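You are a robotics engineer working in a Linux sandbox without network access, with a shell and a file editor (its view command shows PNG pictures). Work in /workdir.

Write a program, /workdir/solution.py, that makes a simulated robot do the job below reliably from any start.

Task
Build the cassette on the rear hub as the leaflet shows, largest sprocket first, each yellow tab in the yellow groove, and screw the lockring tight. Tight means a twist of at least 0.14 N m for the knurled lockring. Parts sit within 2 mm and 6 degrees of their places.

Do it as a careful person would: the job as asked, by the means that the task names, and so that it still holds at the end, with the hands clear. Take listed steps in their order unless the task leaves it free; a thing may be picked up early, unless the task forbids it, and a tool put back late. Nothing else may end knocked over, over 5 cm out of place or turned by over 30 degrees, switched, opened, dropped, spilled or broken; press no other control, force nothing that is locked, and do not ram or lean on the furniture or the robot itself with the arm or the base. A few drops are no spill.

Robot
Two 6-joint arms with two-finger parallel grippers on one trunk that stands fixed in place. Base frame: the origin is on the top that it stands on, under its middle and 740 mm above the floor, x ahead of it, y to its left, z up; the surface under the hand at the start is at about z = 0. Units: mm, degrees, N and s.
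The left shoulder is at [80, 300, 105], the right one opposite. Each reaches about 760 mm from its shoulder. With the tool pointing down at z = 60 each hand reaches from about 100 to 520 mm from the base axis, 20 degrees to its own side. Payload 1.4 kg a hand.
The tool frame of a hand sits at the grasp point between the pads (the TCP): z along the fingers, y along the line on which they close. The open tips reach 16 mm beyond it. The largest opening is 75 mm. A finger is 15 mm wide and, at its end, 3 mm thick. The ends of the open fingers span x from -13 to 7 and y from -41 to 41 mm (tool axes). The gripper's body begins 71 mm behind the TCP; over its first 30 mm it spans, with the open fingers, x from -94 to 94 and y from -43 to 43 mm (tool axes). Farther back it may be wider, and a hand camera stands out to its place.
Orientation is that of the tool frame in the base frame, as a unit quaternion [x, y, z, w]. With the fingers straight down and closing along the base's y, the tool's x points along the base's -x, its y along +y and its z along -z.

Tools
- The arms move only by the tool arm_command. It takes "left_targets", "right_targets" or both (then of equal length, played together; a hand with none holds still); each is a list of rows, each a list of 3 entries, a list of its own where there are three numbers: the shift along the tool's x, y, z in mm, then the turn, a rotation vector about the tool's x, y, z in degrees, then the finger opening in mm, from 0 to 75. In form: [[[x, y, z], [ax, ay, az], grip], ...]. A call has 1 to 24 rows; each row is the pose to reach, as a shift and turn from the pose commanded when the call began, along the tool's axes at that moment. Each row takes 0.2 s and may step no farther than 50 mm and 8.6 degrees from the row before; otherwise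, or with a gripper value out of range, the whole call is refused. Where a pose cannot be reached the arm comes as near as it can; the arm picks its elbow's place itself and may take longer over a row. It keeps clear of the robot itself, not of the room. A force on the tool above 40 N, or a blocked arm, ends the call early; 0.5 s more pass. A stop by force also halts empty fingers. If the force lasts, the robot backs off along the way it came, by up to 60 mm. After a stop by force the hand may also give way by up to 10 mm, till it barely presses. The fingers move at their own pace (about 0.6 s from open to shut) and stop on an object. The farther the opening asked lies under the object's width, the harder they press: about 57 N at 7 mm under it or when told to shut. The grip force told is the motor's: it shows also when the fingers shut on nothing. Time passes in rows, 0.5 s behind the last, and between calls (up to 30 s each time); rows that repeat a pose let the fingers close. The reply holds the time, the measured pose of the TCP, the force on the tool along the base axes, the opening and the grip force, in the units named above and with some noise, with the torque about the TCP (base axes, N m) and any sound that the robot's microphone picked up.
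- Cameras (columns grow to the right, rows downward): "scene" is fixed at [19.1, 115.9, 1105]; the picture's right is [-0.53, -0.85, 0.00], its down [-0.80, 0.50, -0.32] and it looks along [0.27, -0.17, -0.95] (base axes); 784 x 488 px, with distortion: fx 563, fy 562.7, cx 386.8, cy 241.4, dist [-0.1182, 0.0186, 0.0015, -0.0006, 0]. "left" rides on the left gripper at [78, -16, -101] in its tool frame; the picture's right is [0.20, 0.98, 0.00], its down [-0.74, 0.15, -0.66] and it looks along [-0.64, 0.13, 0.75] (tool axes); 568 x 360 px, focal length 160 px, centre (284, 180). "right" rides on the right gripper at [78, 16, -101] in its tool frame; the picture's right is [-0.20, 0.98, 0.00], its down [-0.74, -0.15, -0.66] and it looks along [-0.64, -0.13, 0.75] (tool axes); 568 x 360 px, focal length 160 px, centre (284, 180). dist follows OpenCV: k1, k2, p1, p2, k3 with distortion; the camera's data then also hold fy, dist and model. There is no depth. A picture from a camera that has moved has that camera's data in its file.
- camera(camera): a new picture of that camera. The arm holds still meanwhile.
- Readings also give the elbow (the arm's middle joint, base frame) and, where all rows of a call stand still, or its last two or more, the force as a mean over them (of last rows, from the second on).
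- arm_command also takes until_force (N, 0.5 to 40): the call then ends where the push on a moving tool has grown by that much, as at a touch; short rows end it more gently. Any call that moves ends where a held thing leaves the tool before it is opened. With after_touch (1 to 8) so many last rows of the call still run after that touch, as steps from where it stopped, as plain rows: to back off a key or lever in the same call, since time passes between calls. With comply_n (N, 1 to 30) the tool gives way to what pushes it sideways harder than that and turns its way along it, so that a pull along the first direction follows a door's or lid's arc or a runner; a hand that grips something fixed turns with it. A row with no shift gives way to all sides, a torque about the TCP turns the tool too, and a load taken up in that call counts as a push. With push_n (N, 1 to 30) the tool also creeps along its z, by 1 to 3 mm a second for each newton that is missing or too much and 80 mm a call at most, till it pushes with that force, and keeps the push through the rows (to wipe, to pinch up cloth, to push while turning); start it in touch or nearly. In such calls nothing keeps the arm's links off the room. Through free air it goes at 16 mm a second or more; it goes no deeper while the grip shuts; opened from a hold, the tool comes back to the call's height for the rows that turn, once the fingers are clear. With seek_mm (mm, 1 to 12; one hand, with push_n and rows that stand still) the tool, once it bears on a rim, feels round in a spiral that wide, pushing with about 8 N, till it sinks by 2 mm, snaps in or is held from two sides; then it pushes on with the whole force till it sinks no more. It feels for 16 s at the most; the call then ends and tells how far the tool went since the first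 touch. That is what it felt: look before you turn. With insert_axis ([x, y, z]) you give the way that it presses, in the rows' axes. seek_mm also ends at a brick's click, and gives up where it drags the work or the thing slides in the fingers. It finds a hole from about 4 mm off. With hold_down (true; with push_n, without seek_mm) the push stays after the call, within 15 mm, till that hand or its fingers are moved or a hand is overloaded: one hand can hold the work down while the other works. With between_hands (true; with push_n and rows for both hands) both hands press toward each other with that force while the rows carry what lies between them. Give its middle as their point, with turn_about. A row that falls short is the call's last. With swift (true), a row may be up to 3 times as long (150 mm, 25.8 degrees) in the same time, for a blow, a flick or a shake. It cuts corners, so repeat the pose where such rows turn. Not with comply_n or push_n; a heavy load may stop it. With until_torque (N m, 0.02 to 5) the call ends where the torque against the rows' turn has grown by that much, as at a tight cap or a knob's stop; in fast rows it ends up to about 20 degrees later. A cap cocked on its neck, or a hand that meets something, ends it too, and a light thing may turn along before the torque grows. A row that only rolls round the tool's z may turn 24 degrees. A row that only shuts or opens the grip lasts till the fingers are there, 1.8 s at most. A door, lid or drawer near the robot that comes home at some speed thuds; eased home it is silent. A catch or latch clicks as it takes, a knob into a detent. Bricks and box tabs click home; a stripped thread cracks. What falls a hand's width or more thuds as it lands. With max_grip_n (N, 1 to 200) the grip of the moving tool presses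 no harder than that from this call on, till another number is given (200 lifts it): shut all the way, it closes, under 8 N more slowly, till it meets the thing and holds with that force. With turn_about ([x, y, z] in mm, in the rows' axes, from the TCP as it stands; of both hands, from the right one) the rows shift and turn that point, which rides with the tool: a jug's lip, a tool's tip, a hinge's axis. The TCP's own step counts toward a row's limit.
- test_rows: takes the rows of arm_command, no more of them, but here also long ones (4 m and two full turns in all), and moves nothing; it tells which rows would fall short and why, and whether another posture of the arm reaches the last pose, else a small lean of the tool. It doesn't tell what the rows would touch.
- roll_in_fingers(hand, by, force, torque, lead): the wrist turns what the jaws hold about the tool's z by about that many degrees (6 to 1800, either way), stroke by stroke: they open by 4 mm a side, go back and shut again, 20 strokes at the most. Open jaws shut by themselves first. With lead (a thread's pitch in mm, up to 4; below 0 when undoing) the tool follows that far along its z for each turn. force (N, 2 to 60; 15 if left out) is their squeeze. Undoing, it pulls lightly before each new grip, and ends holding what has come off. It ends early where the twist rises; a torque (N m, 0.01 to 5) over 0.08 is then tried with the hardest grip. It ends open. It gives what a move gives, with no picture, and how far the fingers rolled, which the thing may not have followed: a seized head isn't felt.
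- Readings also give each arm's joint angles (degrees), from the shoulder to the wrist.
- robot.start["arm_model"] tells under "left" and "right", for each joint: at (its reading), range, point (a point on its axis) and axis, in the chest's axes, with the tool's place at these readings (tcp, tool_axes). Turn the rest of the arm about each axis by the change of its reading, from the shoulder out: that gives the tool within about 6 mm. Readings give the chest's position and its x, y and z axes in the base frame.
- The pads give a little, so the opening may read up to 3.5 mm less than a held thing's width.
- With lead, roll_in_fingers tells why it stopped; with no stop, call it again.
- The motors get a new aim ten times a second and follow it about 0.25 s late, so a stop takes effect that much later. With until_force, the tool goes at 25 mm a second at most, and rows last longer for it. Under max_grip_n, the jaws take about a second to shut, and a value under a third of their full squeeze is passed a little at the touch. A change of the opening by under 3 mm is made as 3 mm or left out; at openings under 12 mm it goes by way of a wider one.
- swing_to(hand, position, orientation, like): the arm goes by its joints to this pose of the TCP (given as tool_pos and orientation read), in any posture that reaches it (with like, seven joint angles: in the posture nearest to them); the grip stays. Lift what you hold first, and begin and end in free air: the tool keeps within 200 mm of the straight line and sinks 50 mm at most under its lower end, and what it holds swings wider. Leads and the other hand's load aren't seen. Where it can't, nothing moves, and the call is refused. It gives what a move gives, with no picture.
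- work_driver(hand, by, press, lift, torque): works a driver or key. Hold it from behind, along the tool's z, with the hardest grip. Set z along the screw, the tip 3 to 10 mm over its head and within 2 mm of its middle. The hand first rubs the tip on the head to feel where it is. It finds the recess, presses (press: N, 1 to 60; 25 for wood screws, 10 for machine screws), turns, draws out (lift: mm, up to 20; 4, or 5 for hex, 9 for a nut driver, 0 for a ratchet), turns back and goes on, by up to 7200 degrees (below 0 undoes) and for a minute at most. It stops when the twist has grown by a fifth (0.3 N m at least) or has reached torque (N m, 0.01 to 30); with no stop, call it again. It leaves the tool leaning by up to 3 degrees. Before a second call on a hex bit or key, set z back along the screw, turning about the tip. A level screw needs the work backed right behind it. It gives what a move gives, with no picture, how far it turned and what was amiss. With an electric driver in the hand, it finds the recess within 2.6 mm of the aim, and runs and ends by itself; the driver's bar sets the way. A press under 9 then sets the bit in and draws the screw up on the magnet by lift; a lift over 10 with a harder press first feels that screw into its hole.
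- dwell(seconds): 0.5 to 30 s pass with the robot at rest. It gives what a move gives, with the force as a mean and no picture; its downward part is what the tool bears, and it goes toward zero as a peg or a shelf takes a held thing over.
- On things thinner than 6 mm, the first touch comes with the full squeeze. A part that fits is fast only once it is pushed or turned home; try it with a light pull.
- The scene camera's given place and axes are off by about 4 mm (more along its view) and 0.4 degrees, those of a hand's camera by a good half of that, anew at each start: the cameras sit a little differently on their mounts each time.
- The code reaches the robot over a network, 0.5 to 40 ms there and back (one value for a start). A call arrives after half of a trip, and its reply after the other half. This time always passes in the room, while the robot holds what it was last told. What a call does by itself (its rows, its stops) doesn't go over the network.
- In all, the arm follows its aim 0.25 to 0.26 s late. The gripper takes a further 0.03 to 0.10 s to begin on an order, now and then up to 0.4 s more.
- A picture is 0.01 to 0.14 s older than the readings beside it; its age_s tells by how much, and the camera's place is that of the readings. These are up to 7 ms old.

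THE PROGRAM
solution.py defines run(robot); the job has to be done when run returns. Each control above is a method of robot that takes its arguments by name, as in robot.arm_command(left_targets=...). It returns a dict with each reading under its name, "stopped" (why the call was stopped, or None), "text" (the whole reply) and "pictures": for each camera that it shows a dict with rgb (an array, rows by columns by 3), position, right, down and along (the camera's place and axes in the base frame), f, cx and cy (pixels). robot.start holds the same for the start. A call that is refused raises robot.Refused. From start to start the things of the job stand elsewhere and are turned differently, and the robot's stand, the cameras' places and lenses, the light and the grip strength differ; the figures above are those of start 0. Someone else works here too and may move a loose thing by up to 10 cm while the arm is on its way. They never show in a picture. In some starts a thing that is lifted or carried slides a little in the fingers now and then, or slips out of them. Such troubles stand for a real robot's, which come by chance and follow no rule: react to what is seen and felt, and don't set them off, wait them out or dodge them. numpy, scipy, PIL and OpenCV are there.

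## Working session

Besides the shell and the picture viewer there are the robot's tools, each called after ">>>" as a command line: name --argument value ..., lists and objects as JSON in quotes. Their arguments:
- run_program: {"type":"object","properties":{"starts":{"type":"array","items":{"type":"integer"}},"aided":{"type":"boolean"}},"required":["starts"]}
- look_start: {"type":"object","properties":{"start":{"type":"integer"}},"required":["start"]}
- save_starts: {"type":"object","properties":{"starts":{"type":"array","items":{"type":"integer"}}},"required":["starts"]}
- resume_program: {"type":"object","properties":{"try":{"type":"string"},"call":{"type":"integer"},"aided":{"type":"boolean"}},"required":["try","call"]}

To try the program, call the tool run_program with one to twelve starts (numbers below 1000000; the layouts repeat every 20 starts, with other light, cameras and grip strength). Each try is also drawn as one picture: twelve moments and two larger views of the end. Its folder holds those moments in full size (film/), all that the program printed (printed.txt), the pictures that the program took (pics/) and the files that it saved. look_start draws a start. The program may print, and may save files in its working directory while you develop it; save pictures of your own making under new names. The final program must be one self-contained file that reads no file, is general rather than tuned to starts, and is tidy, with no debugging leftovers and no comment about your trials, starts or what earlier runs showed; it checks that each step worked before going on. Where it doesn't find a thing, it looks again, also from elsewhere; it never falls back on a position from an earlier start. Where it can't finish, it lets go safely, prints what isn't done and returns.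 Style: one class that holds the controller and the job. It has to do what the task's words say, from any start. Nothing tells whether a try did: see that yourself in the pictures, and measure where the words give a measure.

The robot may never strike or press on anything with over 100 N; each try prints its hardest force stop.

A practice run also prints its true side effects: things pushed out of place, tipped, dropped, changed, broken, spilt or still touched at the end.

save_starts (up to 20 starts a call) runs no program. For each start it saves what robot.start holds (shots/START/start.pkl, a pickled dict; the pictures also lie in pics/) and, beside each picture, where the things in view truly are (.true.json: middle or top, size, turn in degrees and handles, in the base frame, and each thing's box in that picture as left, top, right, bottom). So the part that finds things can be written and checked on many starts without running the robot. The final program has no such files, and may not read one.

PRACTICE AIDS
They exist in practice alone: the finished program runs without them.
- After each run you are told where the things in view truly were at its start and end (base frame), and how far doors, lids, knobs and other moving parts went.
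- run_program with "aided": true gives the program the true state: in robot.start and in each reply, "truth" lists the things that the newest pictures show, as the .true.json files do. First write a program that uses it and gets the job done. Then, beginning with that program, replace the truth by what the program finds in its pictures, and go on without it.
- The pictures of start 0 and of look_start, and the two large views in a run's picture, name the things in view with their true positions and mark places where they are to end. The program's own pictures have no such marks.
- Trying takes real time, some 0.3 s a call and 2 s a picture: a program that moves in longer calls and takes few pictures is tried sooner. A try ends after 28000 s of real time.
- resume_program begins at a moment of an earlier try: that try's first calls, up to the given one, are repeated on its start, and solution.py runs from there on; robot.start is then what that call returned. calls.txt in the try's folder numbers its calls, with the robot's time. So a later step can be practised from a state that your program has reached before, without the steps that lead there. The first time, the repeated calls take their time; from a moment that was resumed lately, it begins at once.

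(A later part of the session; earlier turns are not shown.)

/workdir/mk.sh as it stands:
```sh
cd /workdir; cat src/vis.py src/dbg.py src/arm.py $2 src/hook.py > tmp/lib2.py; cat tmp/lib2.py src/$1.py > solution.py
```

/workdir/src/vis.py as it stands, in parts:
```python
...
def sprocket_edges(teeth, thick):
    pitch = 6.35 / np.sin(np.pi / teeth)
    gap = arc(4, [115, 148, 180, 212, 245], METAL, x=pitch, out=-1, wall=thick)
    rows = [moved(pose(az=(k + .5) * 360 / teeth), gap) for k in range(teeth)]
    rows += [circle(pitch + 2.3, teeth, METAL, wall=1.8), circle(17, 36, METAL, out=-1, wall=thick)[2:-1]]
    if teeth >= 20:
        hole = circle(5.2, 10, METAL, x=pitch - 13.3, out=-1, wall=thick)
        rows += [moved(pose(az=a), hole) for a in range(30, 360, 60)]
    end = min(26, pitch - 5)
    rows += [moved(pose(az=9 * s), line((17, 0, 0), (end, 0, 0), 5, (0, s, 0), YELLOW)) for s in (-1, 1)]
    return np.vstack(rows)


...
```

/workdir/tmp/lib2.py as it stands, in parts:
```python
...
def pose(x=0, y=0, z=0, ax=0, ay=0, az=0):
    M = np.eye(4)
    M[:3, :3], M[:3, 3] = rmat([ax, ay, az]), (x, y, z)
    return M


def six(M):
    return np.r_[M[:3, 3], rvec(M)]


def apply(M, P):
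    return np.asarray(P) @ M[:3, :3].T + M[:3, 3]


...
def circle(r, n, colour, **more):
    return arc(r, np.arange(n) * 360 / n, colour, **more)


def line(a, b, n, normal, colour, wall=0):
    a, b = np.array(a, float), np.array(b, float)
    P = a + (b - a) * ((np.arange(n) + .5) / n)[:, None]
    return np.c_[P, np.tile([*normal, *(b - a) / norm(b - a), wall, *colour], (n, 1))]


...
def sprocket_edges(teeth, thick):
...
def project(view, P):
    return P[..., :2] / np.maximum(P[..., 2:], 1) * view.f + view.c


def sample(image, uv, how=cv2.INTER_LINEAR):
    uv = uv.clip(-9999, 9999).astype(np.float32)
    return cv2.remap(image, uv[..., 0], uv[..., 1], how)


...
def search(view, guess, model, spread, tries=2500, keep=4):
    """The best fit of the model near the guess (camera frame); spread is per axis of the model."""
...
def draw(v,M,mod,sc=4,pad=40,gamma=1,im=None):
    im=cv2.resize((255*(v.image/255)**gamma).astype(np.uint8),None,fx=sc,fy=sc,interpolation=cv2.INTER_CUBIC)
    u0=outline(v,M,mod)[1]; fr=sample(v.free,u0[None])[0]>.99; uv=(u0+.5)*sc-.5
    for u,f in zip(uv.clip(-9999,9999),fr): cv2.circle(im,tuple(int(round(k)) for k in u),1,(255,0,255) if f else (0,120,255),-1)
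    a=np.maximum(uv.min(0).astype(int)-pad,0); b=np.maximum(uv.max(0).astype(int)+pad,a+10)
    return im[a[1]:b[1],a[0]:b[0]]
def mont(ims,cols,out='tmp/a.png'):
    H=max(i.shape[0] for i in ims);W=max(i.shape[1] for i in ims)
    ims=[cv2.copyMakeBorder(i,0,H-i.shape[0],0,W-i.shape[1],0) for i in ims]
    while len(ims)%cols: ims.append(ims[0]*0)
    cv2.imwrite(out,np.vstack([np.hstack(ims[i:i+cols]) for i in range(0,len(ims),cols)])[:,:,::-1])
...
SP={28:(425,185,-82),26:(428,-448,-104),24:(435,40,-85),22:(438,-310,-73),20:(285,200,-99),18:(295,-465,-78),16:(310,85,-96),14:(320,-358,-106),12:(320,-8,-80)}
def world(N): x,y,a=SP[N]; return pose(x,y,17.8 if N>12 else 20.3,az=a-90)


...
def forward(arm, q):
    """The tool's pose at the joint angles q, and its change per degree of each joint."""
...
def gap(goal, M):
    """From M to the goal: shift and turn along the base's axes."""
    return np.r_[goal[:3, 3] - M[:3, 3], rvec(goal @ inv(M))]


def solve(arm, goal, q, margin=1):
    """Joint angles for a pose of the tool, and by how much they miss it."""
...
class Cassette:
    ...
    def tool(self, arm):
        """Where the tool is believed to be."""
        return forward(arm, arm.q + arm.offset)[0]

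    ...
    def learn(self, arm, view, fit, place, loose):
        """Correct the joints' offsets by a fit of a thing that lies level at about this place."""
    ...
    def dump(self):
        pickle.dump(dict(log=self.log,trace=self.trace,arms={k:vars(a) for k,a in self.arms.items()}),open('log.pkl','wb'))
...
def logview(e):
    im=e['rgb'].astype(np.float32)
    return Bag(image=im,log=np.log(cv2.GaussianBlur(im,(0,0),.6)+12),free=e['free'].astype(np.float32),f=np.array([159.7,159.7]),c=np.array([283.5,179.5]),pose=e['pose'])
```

```bash
cd /workdir; cat > tmp/t12.py <<'E'
import sys; sys.path.insert(0,'tmp')
from lib2 import *
L=pickle.load(open('runs/008_start0/log.pkl','rb'))
for i,(s,q0,q,lead,q1,free) in enumerate(L['trace'][:50]): print(i,'move',q-q0,'cmd-got',q+lead-q1,'err',q1-q)
E
python tmp/t12.py | sed -n 8,36p
```

```text
7 move [-0.02 -1.25  0.64 -0.33 -0.08 -0.22] cmd-got [ 0.37 -0.59  0.22 -0.33 -0.17 -0.24] err [-0.   -0.5   0.4  -0.35 -0.29 -0.32]
8 move [-0.13  0.83 -0.73  0.36  0.24  0.2 ] cmd-got [-0.    0.56 -0.6   0.12  0.23  0.57] err [-0.15  0.34 -0.05  0.17  0.26  0.13]
9 move [-0.06  0.   -0.41 -0.04 -0.33 -0.33] cmd-got [-0.19  0.34 -0.3  -0.02 -0.36 -0.35] err [ 0.19  0.21 -0.35  0.14 -0.1  -0.16]
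10 move [-0.23 -0.63  1.28 -0.66  0.08  0.12] cmd-got [-0.16 -1.    0.82 -0.43  0.44  0.58] err [ 0.03 -0.06 -0.21 -0.21  0.03  0.12]
11 move [ 0.02  0.64 -0.52  0.36 -0.01 -0.08] cmd-got [-0.23  0.58 -0.36  0.16  0.17 -0.52] err [ 0.08  0.27 -0.2   0.14  0.27  0.01]
12 move [-0.16 -0.88  0.74 -0.07 -0.3  -0.08] cmd-got [-0.27 -1.12  1.   -0.7  -0.34 -0.42] err [ 0.14  0.02 -0.32  0.08 -0.1  -0.09]
13 move [ 0.4   0.2  -0.37  0.38  0.28  0.6 ] cmd-got [ 0.34  0.61 -0.49  0.14  0.38  0.37] err [0.13 0.19 0.01 0.14 0.1  0.33]
14 move [-1.22 -1.26  1.7  -0.74 -0.47 -1.35] cmd-got [-0.46 -1.16  1.02 -0.68 -0.64 -0.69] err [ 0.3   0.03 -0.3   0.03  0.2   0.14]
15 move [ 0.41  0.99 -0.99  0.22  0.04  0.53] cmd-got [ 0.4   0.86 -0.84  0.45 -0.19  0.59] err [-0.02 -0.09  0.41 -0.2  -0.44  0.04]
16 move [-0.49  1.19 -1.37  0.08  0.27 -0.52] cmd-got [-0.21  0.54 -0.56 -0.15  0.33 -0.18] err [-0.01  0.24  0.07  0.4   0.09 -0.4 ]
17 move [ 0.62 -0.27 -0.5   0.04  0.11  0.97] cmd-got [ 0.49 -1.16 -0.13 -0.28  0.38  0.47] err [-0.11  0.   -0.37  0.13  0.03  0.22]
18 move [-0.65 -1.13  1.86 -0.45 -0.29 -0.93] cmd-got [-0.16 -0.83  0.62 -0.35 -0.26 -0.65] err [-0.04 -0.33  0.13 -0.38 -0.23  0.1 ]
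19 move [ 0.18  0.64 -0.08  0.02  0.28  0.03] cmd-got [ 0.27  0.56 -0.53 -0.15  0.32 -0.51] err [ 0.14  0.24  0.07 -0.2   0.14 -0.14]
20 move [-0.03 -0.33 -0.23  0.45 -0.1   0.24] cmd-got [ 0.06 -0.1   0.21 -0.26  0.08  0.01] err [ 0.03 -0.1  -0.08  0.06 -0.1   0.03]
21 move [ 0.32  0.2   0.15 -0.25  0.21  0.3 ] cmd-got [ 0.02 -0.13 -0.21  0.12  0.01  0.11] err [ 0.05 -0.03  0.37 -0.34  0.01 -0.09]
22 move [ 0.24  0.23 -0.97  0.73  0.09  0.36] cmd-got [ 0.13  0.02 -0.07 -0.28  0.01  0.04] err [-0.07 -0.17  0.09  0.19  0.01  0.02]
23 move [ 0.04 -0.42  0.94 -0.63 -0.02 -0.05] cmd-got [ 0.04 -0.28  0.53 -0.5   0.01  0.14] err [ 0.04  0.2  -0.55  0.34  0.01 -0.1 ]
24 move [-0.71  0.45 -0.83  0.41 -0.23 -0.53] cmd-got [ 0.24 -0.35  0.22 -0.14  0.06  0.27] err [-0.17  0.19 -0.02 -0.16 -0.05 -0.18]
25 move [ 0.12 -0.54  0.97 -0.44  0.03  0.14] cmd-got [ 0.05 -0.33  0.04 -0.08  0.    0.22] err [ 0.08  0.1   0.16 -0.15  0.02 -0.06]
26 move [ 0.45 -0.01  0.05 -0.17  0.16  0.56] cmd-got [ 0.25 -0.18 -0.06 -0.05 -0.1   0.14] err [-0.14 -0.09  0.21 -0.12  0.11  0.05]
27 move [ 0.14 -0.43  0.14  0.3  -0.12 -0.05] cmd-got [ 0.13 -0.25  0.34 -0.04  0.1   0.25] err [ 0.03  0.02 -0.28 -0.09 -0.12 -0.08]
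28 move [ 0.14  0.62  0.12 -0.39  0.18  0.25] cmd-got [ 0.1  -0.13  0.23 -0.25 -0.    0.18] err [ 0.04 -0.11 -0.05  0.16  0.03  0.02]
29 move [ 0.12  0.08 -0.52  0.44  0.03  0.14] cmd-got [ 0.06 -0.08  0.13 -0.31 -0.05  0.03] err [ 0.07 -0.11  0.07  0.15  0.06  0.16]
30 move [-0.22 -0.38  0.23  0.05 -0.11 -0.29] cmd-got [ 0.04 -0.46  0.09 -0.18  0.06  0.08] err [ 0.06  0.31  0.08 -0.04 -0.07  0.05]
31 move [-0.48  0.47 -0.16 -0.65 -0.07 -0.45] cmd-got [ 0.11 -0.31  0.48  0.07  0.06  0.26] err [-0.03  0.03 -0.34 -0.27 -0.04 -0.15]
32 move [ 0.01 -0.55 -0.11  1.24  0.03  0.14] cmd-got [ 0.05 -0.26  0.15 -0.11  0.1   0.03] err [ 0.03 -0.03  0.12  0.02 -0.07  0.14]
33 move [-0.46  0.21  0.57 -0.88 -0.08 -0.54] cmd-got [ 0.24 -0.2  -0.08  0.23  0.24  0.38] err [-0.17 -0.07  0.31 -0.33 -0.18 -0.27]
34 move [ 0.97  0.39 -0.91  0.59  0.45  1.02] cmd-got [ 0.39  0.27 -0.3   0.14  0.37  0.48] err [ 0.05  0.43 -0.2   0.34  0.22  0.34]
35 move [-0.12 -0.85  0.17  0.12 -0.24 -0.4 ] cmd-got [-0.07 -0.85  0.4   0.12 -0.24 -0.28] err [-0.11 -0.49  0.37  0.24 -0.15 -0.22]
```

```bash
cd /workdir; cat > tmp/t13.py <<'E'
import sys; sys.path.insert(0,'tmp')
from lib2 import *
from scipy.optimize import least_squares
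L=pickle.load(open('runs/008_start0/log.pkl','rb')); arms={k:Bag(**a) for k,a in L['arms'].items()}
MOD={N:sprocket_edges(N,4.3 if N==12 else 1.8) for N in SP}
c=Cassette.__new__(Cassette); obs=[]; cams=[]
for a in arms.values(): a.doubt=np.diag([1,1.5,1.5,2,2,2.])**2
for i,e in enumerate(L['log']):
    a=arms[e['side']]; a.doubt+=np.diag(np.full(6,.3**2)); a.q=e['q']; v=logview(e); v.pose=c.tool(a)@a.mount; cand=[]
    for N in SP:
        M=inv(v.pose)@world(N); u=project(v,M[:3,3])
        if M[2,3]>50 and 20<u[0]<548 and 10<u[1]<230: cand.append((norm(M[:3,3])/N,N))
    s=''; first=True
    for _,N in sorted(cand):
        f=search(v,inv(v.pose)@world(N),MOD[N],(9,9,5,1.5,1.5,2) if first else (3,3,2,.5,.5,.5),tries=6000 if first else 1500)
        s+=' %d:%.2f/%.2f'%(N,f.score,f.rms)
        if f.score>.5: c.learn(a,v,f,world(N),(.5,.4)); obs.append((i,N,f)); first=False
    print(i,e['side'][0],a.offset,s); cams.append(v.pose)
Ns=list(SP)
def res(x):
    d=x[:6*len(cams)].reshape(-1,6); w=x[6*len(cams):].reshape(-1,3); r=[d.ravel()/10,w.ravel()/.4]
    for i,N,f in obs:
        k=Ns.index(N); M=inv(cams[i]@pose(*d[i]))@world(N)@pose(w[k,0],w[k,1],az=w[k,2]); r.append(np.linalg.cholesky(inv(f.cov)).T@six(inv(f.M)@M))
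    return np.concatenate(r)
R=least_squares(res,np.zeros(6*len(cams)+27),loss='soft_l1',max_nfev=15); print(R.x[-27:].reshape(-1,3),np.std(R.fun[len(R.x):]))
cams=[C@pose(*d) for C,d in zip(cams,R.x[:-27].reshape(-1,6))]; pickle.dump(cams,open('tmp/cams8.pkl','wb'))
for side,a in arms.items():
    q=None
    for e,C in zip(L['log'],cams):
        if e['side']==side:
            H=C@inv(a.mount); print(side[0],'q',e['q'].round(0),'dq',solve(a,H,e['q'])[0]-e['q'],'err',gap(H,forward(a,e['q'])[0]))
E
python tmp/t13.py
```

```text
0 r [-0.84  1.85 -0.4   1.54 -0.96 -1.43]  22:0.76/0.22 26:0.64/0.23 24:0.47/0.25 28:0.38/0.30 20:0.30/0.26 16:0.41/0.31 12:0.35/0.33
1 r [-0.99  2.26 -0.49  1.51 -0.95 -1.65]  22:0.75/0.22 24:0.42/0.36 28:0.32/0.34 16:0.46/0.38 20:0.25/0.30 12:0.34/0.37
2 r [-0.8   1.7  -0.53  1.55 -1.9  -3.96]  24:0.57/0.24 28:0.34/0.28
3 r [-1.36  2.4  -0.24  1.6  -2.36 -2.98]  22:0.69/0.26 24:0.39/0.38 28:0.25/0.29 16:0.46/0.31 20:0.20/0.31
4 r [-1.17  2.78 -0.33  0.91 -2.27 -1.98]  22:0.73/0.27 24:0.39/0.35 28:0.24/0.30 16:0.56/0.34 20:0.22/0.36 12:0.58/0.31
5 r [-1.17  2.78 -0.33  0.91 -2.27 -1.98]  24:0.43/0.23 28:0.32/0.22 20:0.18/0.29 16:0.38/0.29 12:0.25/0.29
6 r [-1.4   1.29 -0.29  1.68 -1.67 -2.37]  24:0.56/0.22 28:0.48/0.30 22:0.58/0.24 26:0.42/0.26 18:0.62/0.24 14:0.68/0.24
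7 r [-0.21  1.73 -2.14  2.26 -1.48 -1.28]  22:0.85/0.22 26:0.72/0.24 14:0.90/0.20 18:0.86/0.28
8 r [-0.05  2.51 -1.77  2.07 -1.42 -1.1 ]  26:0.62/0.30 22:0.71/0.22 24:0.15/0.27 28:0.04/0.33
9 r [ 0.62  2.24 -2.25  2.39 -2.2  -0.35]  26:0.56/0.21 18:0.89/0.19 22:0.84/0.20 14:0.80/0.21
10 r [ 0.1   2.15 -2.29  2.73 -1.73 -0.41]  26:0.80/0.23 22:0.82/0.23
11 r [ 0.05  2.39 -2.41  2.42 -1.61 -0.4 ]  26:0.29/0.19 22:0.29/0.18 18:0.87/0.23 14:0.88/0.18
12 l [-0.27 -0.27  0.53 -0.83 -1.99 -6.47]  28:0.67/0.23 24:0.37/0.29
13 l [-0.77  0.45 -0.54  1.25 -3.6  -6.22]  28:0.59/0.27 24:0.44/0.27 16:0.28/0.35 12:0.20/0.31 22:0.07/0.38 26:0.21/0.34 18:0.01/0.40 14:0.08/0.30
14 l [-0.02  0.51 -0.54  0.2  -2.77 -7.56]  20:0.58/0.21 28:0.15/0.34 24:0.00/0.00 16:0.20/0.38 12:0.17/0.25
15 l [-0.64  0.13  0.05  0.31 -3.76 -8.41]  28:0.28/0.31 16:0.66/0.26 24:0.20/0.36 12:0.41/0.32 22:0.12/0.39 26:0.00/0.00 18:0.21/0.32 14:0.10/0.29
16 l [-0.58 -0.01  0.29  0.05 -3.89 -8.33]  24:0.63/0.22 12:0.09/0.34 22:0.00/0.00 26:0.02/0.60 18:0.05/0.36 14:0.04/0.44
17 l [-1.09 -0.7   0.96  1.01 -3.7  -7.6 ]  24:0.59/0.26 12:0.09/0.35 22:0.17/0.30 26:0.10/0.36 18:0.17/0.28 14:0.07/0.33
18 l [-2.11 -1.12  0.22  0.04 -3.26 -6.54]  22:0.26/0.32 26:0.12/0.24 18:0.17/0.36 14:0.58/0.25
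19 l [-1.61 -1.01  0.23  0.13 -3.48 -5.59]  22:0.20/0.30 26:0.25/0.26 18:0.35/0.28 14:0.58/0.28
20 l [-1.75 -0.71  0.22  0.06 -3.27 -4.77]  22:0.34/0.28 26:0.32/0.27 18:0.42/0.25 14:0.63/0.23
21 l [-1.87 -0.72  0.05 -0.05 -3.22 -4.1 ]  22:0.35/0.32 26:0.24/0.30 18:0.36/0.27 14:0.58/0.27
[[ 0.01  0.2   0.28]
 [ 0.19 -0.13  0.02]
 [ 0.12 -0.07 -0.43]
 [ 0.45  0.25  0.11]
 [ 0.03  0.02  0.62]
 [-0.21 -0.21 -0.01]
 [ 0.13  0.12  0.04]
 [ 0.05  0.15 -0.17]
 [-0.16  0.11 -0.01]] 2.272301976080253
l q [15. 27. 83. 61. 89. -5.] dq [-0.29 -0.24  0.5  -0.76 -2.08 -6.49] err [ 1.88  0.33 -0.78 -1.16 -0.47 -6.45]
l q [  9.   7. 111.  33.  68. -36.] dq [-0.82  0.51 -0.6   1.34 -3.61 -6.23] err [ 0.02 -1.49  0.76 -0.68 -1.17 -5.92]
l q [ 22.  10. 108.  62.  90.   2.] dq [ 0.32  0.51 -0.55  0.18 -2.47 -7.93] err [ 0.84 -3.12 -0.19 -2.31  0.88 -8.25]
l q [ 39.  -8. 129.  24.  83.  -9.] dq [-0.68  0.13  0.07  0.31 -3.69 -8.38] err [-0.61 -0.41 -0.79  0.83 -1.57 -8.25]
l q [35. 32. 75. 53. 88. -4.] dq [-0.52 -0.03  0.33  0.06 -3.82 -8.47] err [-0.93 -0.06 -1.31 -0.71  0.29 -8.73]
l q [48. 12. 76. 62. 92.  3.] dq [-1.09 -0.65  0.91  1.12 -3.63 -7.57] err [-3.35  7.94 -2.5   1.44  0.52 -7.28]
l q [56. 33. 53. 57. 90.  1.] dq [-2.13 -1.04  0.09  0.16 -3.32 -6.48] err [10.65 10.08  8.23  0.05 -1.7  -5.  ]
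l q [56. 14. 91. 20. 91.  1.] dq [-1.65 -0.97  0.18  0.2  -3.57 -5.5 ] err [ 5.58  6.78  6.39  0.88 -2.42 -4.41]
l q [57. 30. 58. 47. 91.  1.] dq [-1.79 -0.67  0.16  0.12 -3.34 -4.68] err [ 7.7   7.5   4.75  0.14 -1.05 -3.88]
l q [ 59.   8.  93.  31. 104.  12.] dq [-1.91 -0.7   0.02 -0.   -3.3  -4.03] err [ 6.51  6.1   4.12  0.6  -0.56 -3.16]
r q [29.  7. 78. 80. 91.  4.] dq [-0.89  1.83 -0.37  1.51 -0.99 -1.43] err [-0.61 -3.81 -7.93 -0.88  2.92  0.72]
r q [31. -4. 95. 58. 90.  0.] dq [-0.95  2.37 -0.58  1.65 -0.89 -1.73] err [  0.93  -4.33 -11.83  -1.77   2.94   1.  ]
r q [ 30. -10. 105.  40.  90.  -0.] dq [-0.6   1.6  -0.45  1.43 -1.63 -4.22] err [ 0.27 -2.48 -9.76 -2.75  1.3   3.57]
r q [ 30. -26. 127.  24.  91.   1.] dq [-1.48  2.29 -0.16  1.47 -2.35 -2.82] err [  0.78  -3.89 -15.27  -2.52   2.67   2.08]
r q [ 14. -37. 130.  33.  76.  -9.] dq [-1.2   2.8  -0.35  0.95 -2.27 -1.94] err [  1.97  -0.33 -11.91  -0.77   2.8    1.75]
r q [ 10.   9.  81.  75.  65. -56.] dq [-1.17  2.78 -0.33  0.91 -2.27 -1.98] err [  3.12  -0.72 -13.13   1.35   2.73   1.09]
r q [ 36.   3.  85.  75. 108.  43.] dq [-1.48  1.21 -0.19  1.62 -1.63 -2.27] err [-2.15 -7.17 -6.86 -1.14  3.25  1.06]
r q [ 0. 27. 83. 70. 90. -0.] dq [-0.22  1.85 -2.4   2.46 -1.49 -1.14] err [-0.14  2.14  0.12  1.51  1.89  0.89]
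r q [ -3.  -1. 119.  34.  79. -20.] dq [-0.03  2.53 -1.78  2.07 -1.38 -1.05] err [-0.31  3.1  -6.35  0.91  2.56  1.51]
r q [-27.  11. 102.  68.  90.   3.] dq [ 0.65  2.3  -2.3   2.44 -2.17 -0.22] err [4.28 8.2  0.09 3.05 1.19 0.81]
r q [-21.  17.  96.  47.  89.  -1.] dq [ 0.1   2.13 -2.35  2.88 -1.67 -0.46] err [ 0.23  5.43 -3.6   2.29  1.95  1.07]
r q [-12.  13. 104.  63.  91.  -2.] dq [-0.01  2.39 -2.4   2.35 -1.66 -0.38] err [ 1.83  4.17 -0.67  2.12  1.94  0.35]
```

```bash
cd /workdir; cat > tmp/t14.py <<'E'
import sys; sys.path.insert(0,'tmp')
from lib2 import *
L=pickle.load(open('runs/008_start0/log.pkl','rb')); cams=pickle.load(open('tmp/cams8.pkl','rb'))
MOD={N:sprocket_edges(N,4.3 if N==12 else 1.8) for N in SP}
mont([draw(logview(L['log'][i]),inv(cams[i])@world(N),MOD[N],4,30) for i,N in [(12,28),(13,28),(14,20),(15,16),(8,22),(9,18),(11,14),(16,24),(11,22)]],3)
mont([L['log'][i]['rgb'] for i in (1,2,3,4,5,6,17,18,19,20,21,7)],3,'tmp/b.png')
E
python tmp/t14.py
```

```text
(no output)
```

View /workdir/tmp/a.png

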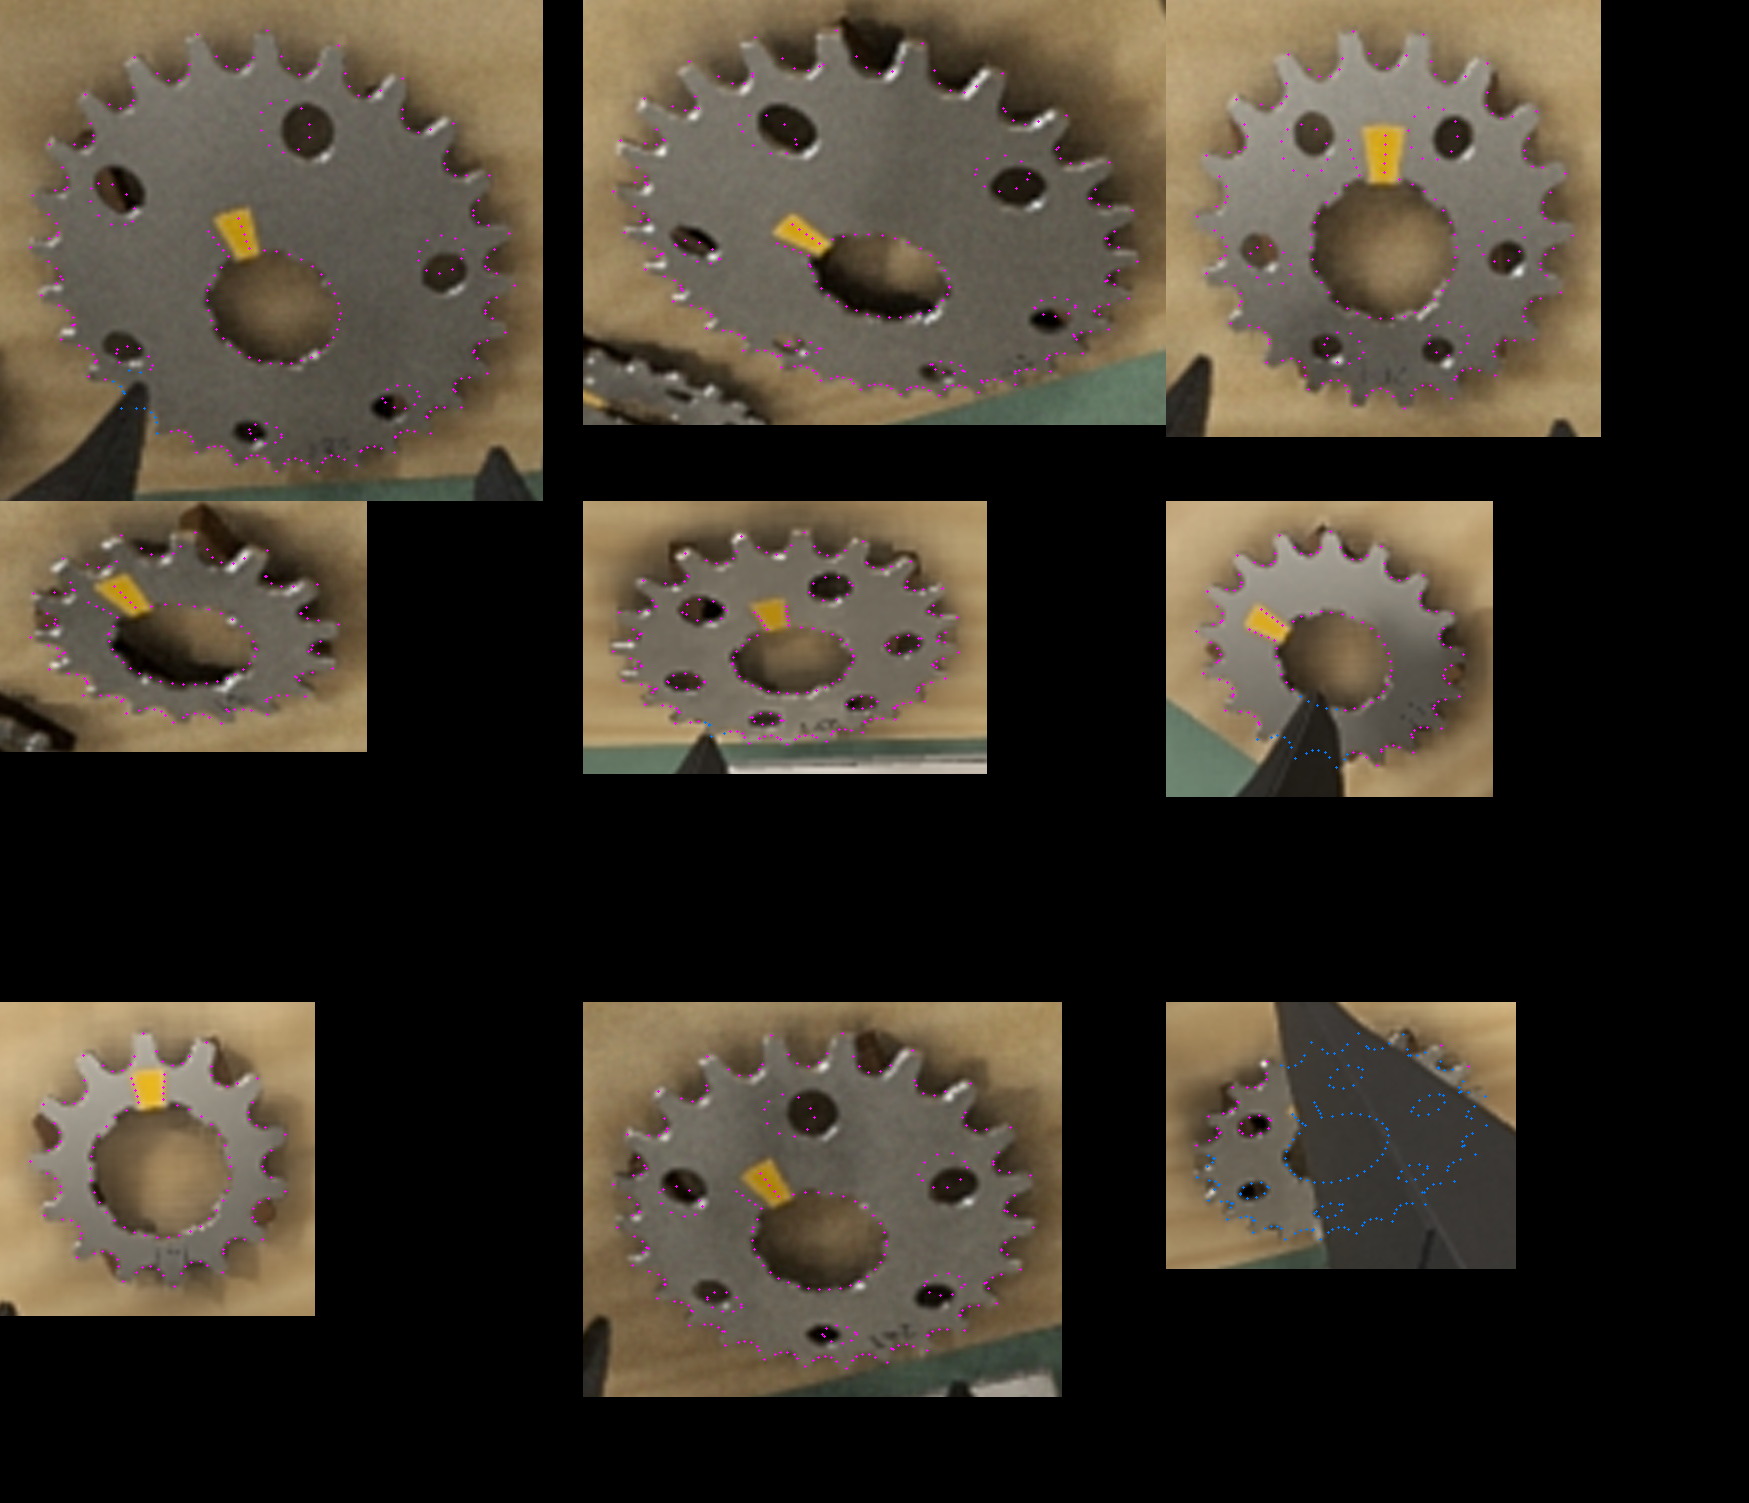

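View /workdir/tmp/b.png

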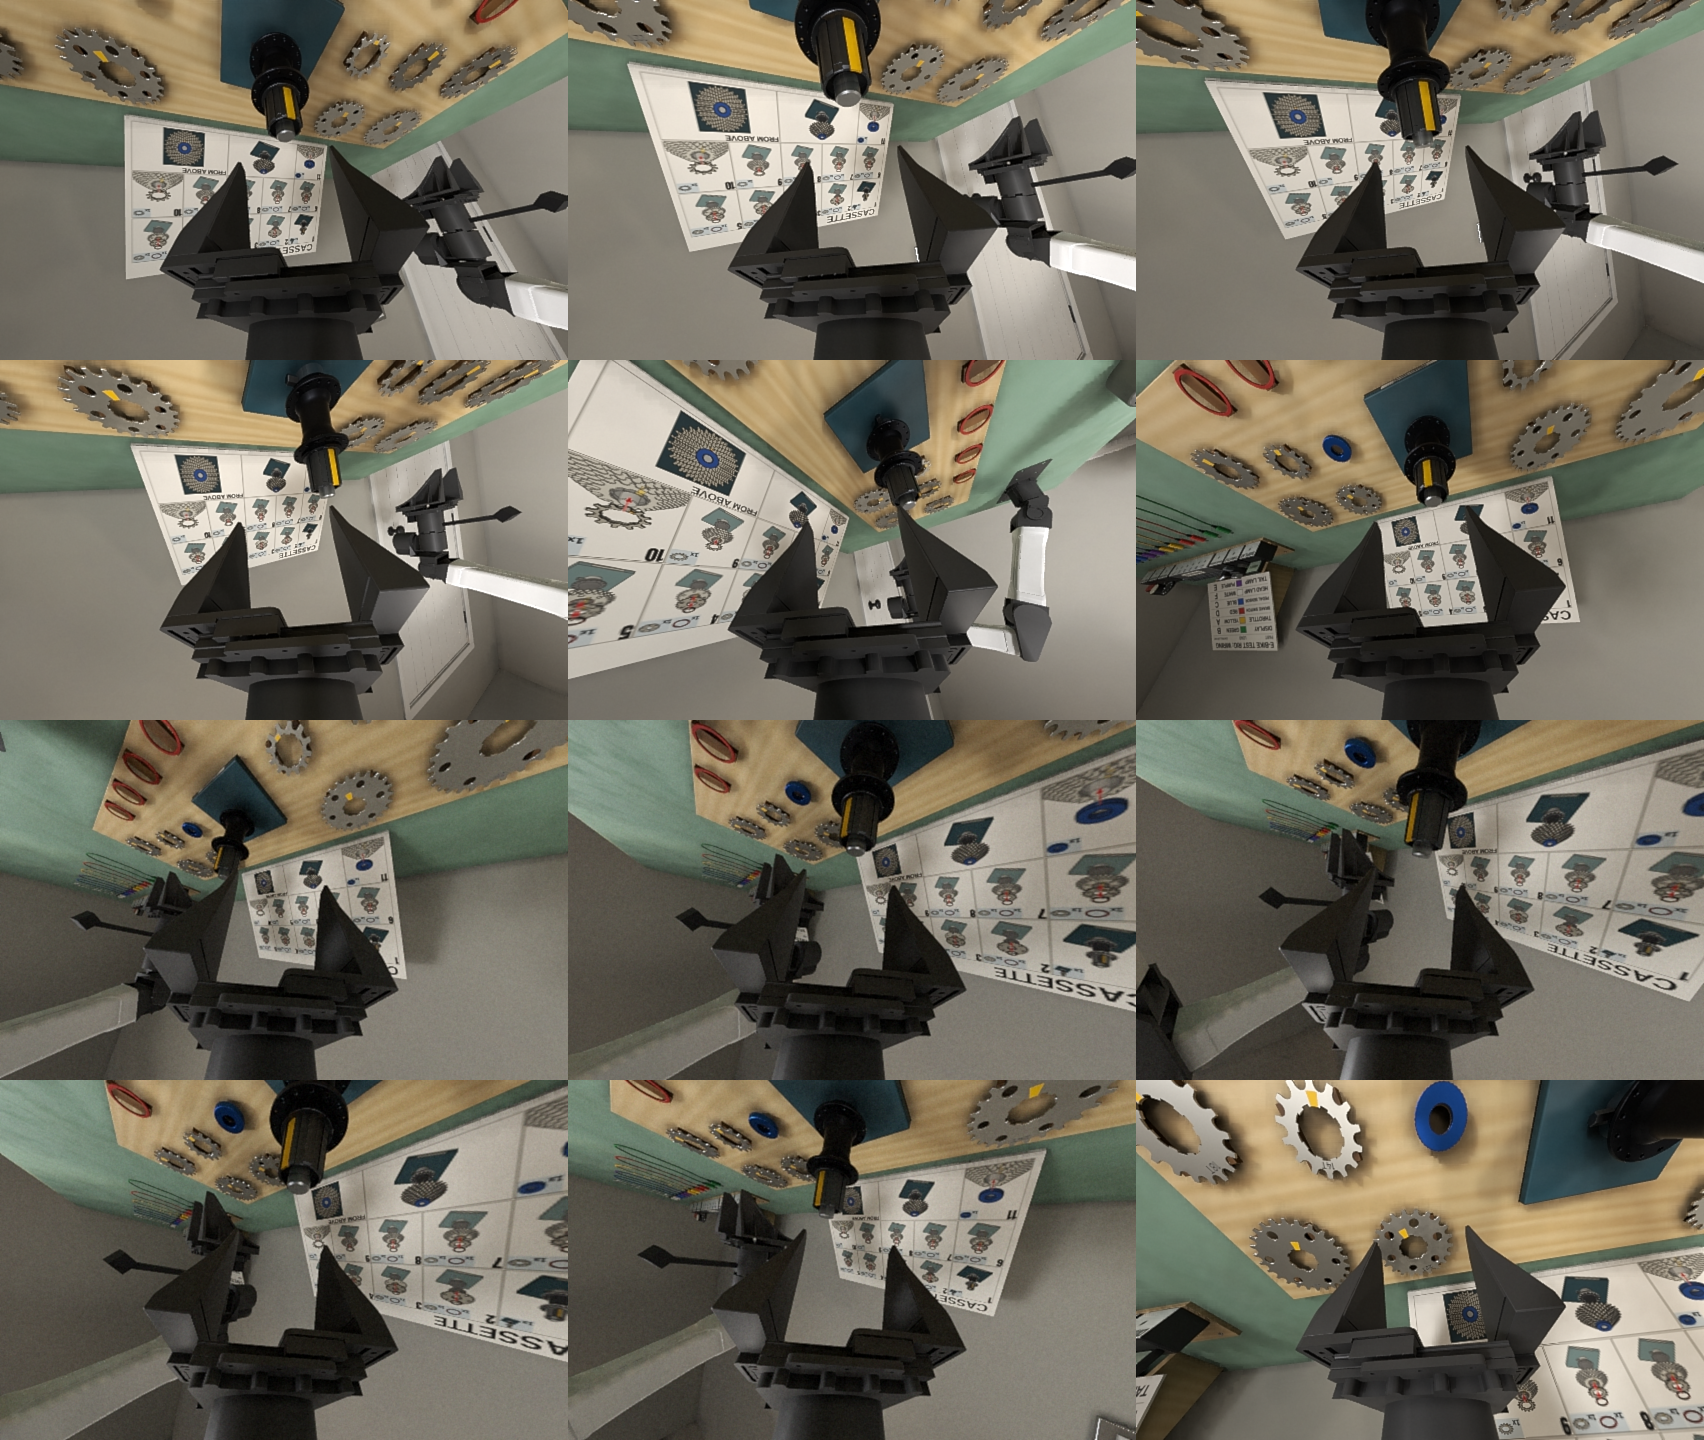

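```bash
cd /workdir; sed -i 's|rows = \[moved(pose(az=(k + .5) \* 360 / teeth), gap) for k in range(teeth)\]|rows = [moved(pose(az=90 + k * 360 / teeth), gap) for k in range(teeth)]|; s|rows += \[circle(pitch + 2.3, teeth, METAL, wall=1.8), circle(17, 36, METAL, out=-1, wall=thick)\[2:-1\]\]|rows += [moved(pose(az=90 + 180 / teeth), circle(pitch + 2.3, teeth, METAL, wall=1.8)),\n             circle(17, 36, METAL, out=-1, wall=thick)[2:-1]]|' src/vis.py; sh mk.sh x1; python tmp/t13.py; python tmp/t14.py
```

```text
0 r [-1.18  1.92 -1.39  2.45 -1.59 -1.74]  22:0.76/0.22 26:0.64/0.23 24:0.69/0.23 28:0.48/0.22 20:0.47/0.23 16:0.69/0.20 12:0.82/0.24
1 r [-1.47  2.17 -1.17  2.36 -1.83 -2.04]  22:0.75/0.22 24:0.61/0.21 28:0.41/0.23 16:0.68/0.23 20:0.40/0.26 12:0.83/0.29
2 r [-1.18  2.16 -1.09  2.41 -2.06 -2.  ]  24:0.71/0.21 28:0.42/0.22
3 r [-1.56  2.59 -0.94  1.99 -2.37 -2.21]  22:0.69/0.26 24:0.54/0.24 28:0.29/0.26 20:0.26/0.25
4 r [-1.24  2.84 -0.6   1.31 -2.43 -2.13]  22:0.73/0.27 24:0.44/0.24 28:0.26/0.25 16:0.61/0.26 20:0.26/0.28 12:0.72/0.26
5 r [-1.24  2.84 -0.6   1.31 -2.43 -2.13]  24:0.46/0.23 28:0.32/0.22 20:0.20/0.29 16:0.37/0.29 12:0.26/0.26
6 r [-1.76  1.95 -1.24  2.24 -2.03 -2.42]  24:0.76/0.19 28:0.72/0.21 22:0.58/0.23 26:0.42/0.26 18:0.61/0.24 14:0.68/0.23
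7 r [-0.28  1.93 -2.47  2.53 -1.58 -1.3 ]  22:0.85/0.22 26:0.72/0.24 14:0.90/0.20 18:0.87/0.28
8 r [-0.07  2.59 -1.92  2.24 -1.46 -1.13]  26:0.62/0.29 22:0.70/0.22 24:0.16/0.21 28:0.03/0.19
9 r [ 0.61  2.32 -2.35  2.48 -2.21 -0.37]  26:0.56/0.21 18:0.89/0.19 22:0.84/0.20 14:0.80/0.21
10 r [ 0.1   2.19 -2.35  2.79 -1.73 -0.42]  26:0.80/0.23 22:0.82/0.23
11 r [ 0.05  2.42 -2.46  2.47 -1.6  -0.39]  26:0.29/0.19 22:0.29/0.18 18:0.87/0.23 14:0.88/0.18
12 l [-0.57 -0.67  1.09 -1.08 -1.08 -0.73]  28:0.83/0.23 24:0.62/0.26
13 l [-0.39 -0.56  0.86 -0.73 -1.38 -0.68]  28:0.73/0.25 24:0.50/0.31 16:0.63/0.26 12:0.47/0.25 22:0.15/0.30 26:0.16/0.27 18:0.03/0.23 14:-0.04/0.34
14 l [-0.51 -0.66  0.7  -0.88 -1.11 -0.65]  20:0.74/0.23 28:0.47/0.20 24:0.00/0.00 16:0.74/0.23 12:0.64/0.28
15 l [-0.5  -0.7   0.94 -0.9  -1.07 -0.6 ]  28:0.38/0.26 16:0.76/0.25 24:0.40/0.30 12:0.37/0.29 22:0.00/0.00 26:0.02/0.21 18:0.06/0.28 14:0.06/0.37
16 l [-0.1  -0.45  0.89 -0.69 -0.9  -0.58]  28:0.79/0.25 24:0.84/0.22 12:0.65/0.27 22:0.38/0.29 26:0.14/0.24 14:0.37/0.30
17 l [-0.19 -0.54  0.92 -0.52 -0.72 -0.45]  28:0.74/0.23 24:0.75/0.22 12:0.85/0.29 22:0.11/0.29 26:0.22/0.27 18:0.31/0.24 14:0.47/0.27
18 l [-0.28 -0.48  0.98 -0.49 -0.67 -0.47]  22:0.24/0.33 26:0.28/0.27 18:0.38/0.27 14:0.59/0.26
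19 l [-0.23 -0.39  1.   -0.53 -0.68 -0.46]  22:0.18/0.31 26:0.24/0.26 18:0.33/0.24 14:0.59/0.27
20 l [-0.29 -0.47  1.07 -0.53 -0.62 -0.6 ]  22:0.35/0.27 26:0.32/0.27 18:0.42/0.26 14:0.64/0.24
21 l [-0.2  -0.48  1.01 -0.63 -0.79 -0.71]  24:0.71/0.25 22:0.34/0.32 26:0.23/0.28 18:0.36/0.27 14:0.58/0.26
[[ 0.1   0.15  0.01]
 [ 0.29 -0.16  0.03]
 [ 0.03 -0.05  0.1 ]
 [ 0.33  0.15  0.07]
 [ 0.   -0.02  0.  ]
 [-0.25 -0.24  0.03]
 [ 0.02  0.21 -0.11]
 [ 0.03  0.09 -0.08]
 [-0.28 -0.38 -0.09]] 0.643639505927052
l q [15. 27. 83. 61. 89. -5.] dq [-0.55 -0.65  1.08 -1.07 -1.07 -0.69] err [ 0.2   1.06 -0.59 -1.08 -0.4  -0.31]
l q [  9.   7. 111.  33.  68. -36.] dq [-0.34 -0.56  0.86 -0.75 -1.38 -0.7 ] err [-1.19 -1.15  0.51 -0.99 -0.58 -0.9 ]
l q [ 22.  10. 108.  62.  90.   2.] dq [-0.47 -0.64  0.67 -0.87 -1.03 -0.57] err [ 0.4  -0.56 -0.19 -1.27 -0.4  -0.11]
l q [ 39.  -8. 129.  24.  83.  -9.] dq [-0.5  -0.72  0.97 -0.93 -1.11 -0.61] err [-0.69  0.6  -0.08 -0.91 -0.24 -0.64]
l q [35. 32. 75. 53. 88. -4.] dq [-0.08 -0.45  0.83 -0.61 -0.87 -0.57] err [-1.55 -0.66 -0.39 -0.65  0.15 -0.75]
l q [48. 12. 76. 62. 92.  3.] dq [-0.18 -0.54  0.9  -0.49 -0.7  -0.43] err [-1.33  0.8  -0.87 -0.35  0.21 -0.55]
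l q [56. 33. 53. 57. 90.  1.] dq [-0.28 -0.49  1.   -0.51 -0.67 -0.48] err [ 0.11  1.55 -0.89 -0.13  0.19 -0.51]
l q [56. 14. 91. 20. 91.  1.] dq [-0.23 -0.39  1.01 -0.55 -0.68 -0.47] err [-0.8   1.91 -2.55  0.06  0.05 -0.6 ]
l q [57. 30. 58. 47. 91.  1.] dq [-0.28 -0.49  1.11 -0.57 -0.61 -0.64] err [ 0.3   1.92 -1.6   0.05  0.02 -0.6 ]
l q [ 59.   8.  93.  31. 104.  12.] dq [-0.21 -0.53  1.04 -0.62 -0.81 -0.7 ] err [-1.1   1.56 -1.96  0.04  0.05 -0.85]
r q [29.  7. 78. 80. 91.  4.] dq [-1.24  1.92 -1.4   2.47 -1.63 -1.79] err [-1.32 -4.5  -4.08 -0.4   3.2   0.89]
r q [31. -4. 95. 58. 90.  0.] dq [-1.51  2.14 -1.18  2.4  -1.85 -2.07] err [ 0.03 -5.63 -8.09 -1.11  3.19  1.2 ]
r q [ 30. -10. 105.  40.  90.  -0.] dq [-1.17  2.15 -1.08  2.4  -2.07 -2.04] err [ -0.19  -3.44 -11.09  -1.58   3.03   1.74]
r q [ 30. -26. 127.  24.  91.   1.] dq [-1.61  2.59 -0.93  1.99 -2.4  -2.21] err [  1.72  -3.5  -12.77  -2.09   2.97   1.63]
r q [ 14. -37. 130.  33.  76.  -9.] dq [-1.2   2.87 -0.58  1.27 -2.38 -2.07] err [  1.58  -0.22 -11.41  -0.82   2.91   1.9 ]
r q [ 10.   9.  81.  75.  65. -56.] dq [-1.24  2.84 -0.6   1.31 -2.43 -2.13] err [  2.5   -0.83 -12.29   1.46   2.89   1.18]
r q [ 36.   3.  85.  75. 108.  43.] dq [-1.8   1.96 -1.27  2.28 -2.06 -2.44] err [-0.58 -6.78 -5.97 -1.03  3.77  1.02]
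r q [ 0. 27. 83. 70. 90. -0.] dq [-0.27  2.1  -2.78  2.78 -1.61 -1.16] err [0.15 2.18 0.34 1.64 2.07 0.86]
r q [ -3.  -1. 119.  34.  79. -20.] dq [-0.04  2.58 -1.89  2.21 -1.42 -1.04] err [-0.34  3.16 -6.16  0.96  2.64  1.5 ]
r q [-27.  11. 102.  68.  90.   3.] dq [ 0.66  2.38 -2.4   2.54 -2.19 -0.22] err [4.36 8.24 0.19 3.1  1.25 0.81]
r q [-21.  17.  96.  47.  89.  -1.] dq [ 0.07  2.17 -2.43  2.99 -1.7  -0.45] err [ 0.15  5.4  -3.53  2.35  1.99  1.04]
r q [-12.  13. 104.  63.  91.  -2.] dq [-0.    2.44 -2.44  2.39 -1.66 -0.38] err [ 1.88  4.2  -0.67  2.13  1.98  0.35]
```

```bash
cd /workdir; cat > tmp/t15.py <<'E'
import sys; sys.path.insert(0,'tmp')
from lib2 import *
L=pickle.load(open('runs/008_start0/log.pkl','rb')); cams=pickle.load(open('tmp/cams8.pkl','rb'))
ims=[]
for i in (3,19,4,2):
    v=logview(L['log'][i]); C=cams[i]; d=np.array([350,-130,0])-C[:3,3]; print(C[:3,3]); d[2]=0; d/=norm(d); side=np.array([d[1],-d[0],0])
    X,Z=np.meshgrid(np.arange(-35,35,1/7),np.arange(158,10,-1/7)); P=X[...,None]*side+np.dstack([0*X+350,0*X-130,Z])
    im=(255*(sample(v.image,project(v,apply(inv(C),P)),cv2.INTER_CUBIC).clip(0,255)/255)**.5).astype(np.uint8)
    for z in range(10,158,5):
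        y=int((158-z)*7); cv2.line(im,(0,y),(14 if z%10 else 30,y),(255,0,255),1); cv2.line(im,(243,y),(247,y),(255,0,255),1)
        if z%10==0: cv2.putText(im,str(z),(32,y+4),0,.45,(255,0,255),1)
        for x in (-30,-20,-10,10,20,30): cv2.circle(im,(int((x+35)*7),y),1,(0,255,0),-1)
    ims.append(im)
mont(ims,4)
E
python tmp/t15.py
```

```text
[ 228.86 -190.96  172.59]
[258.23 -20.46 173.04]
[ 209.41 -257.74  178.79]
[ 261.55 -176.18  217.02]
```

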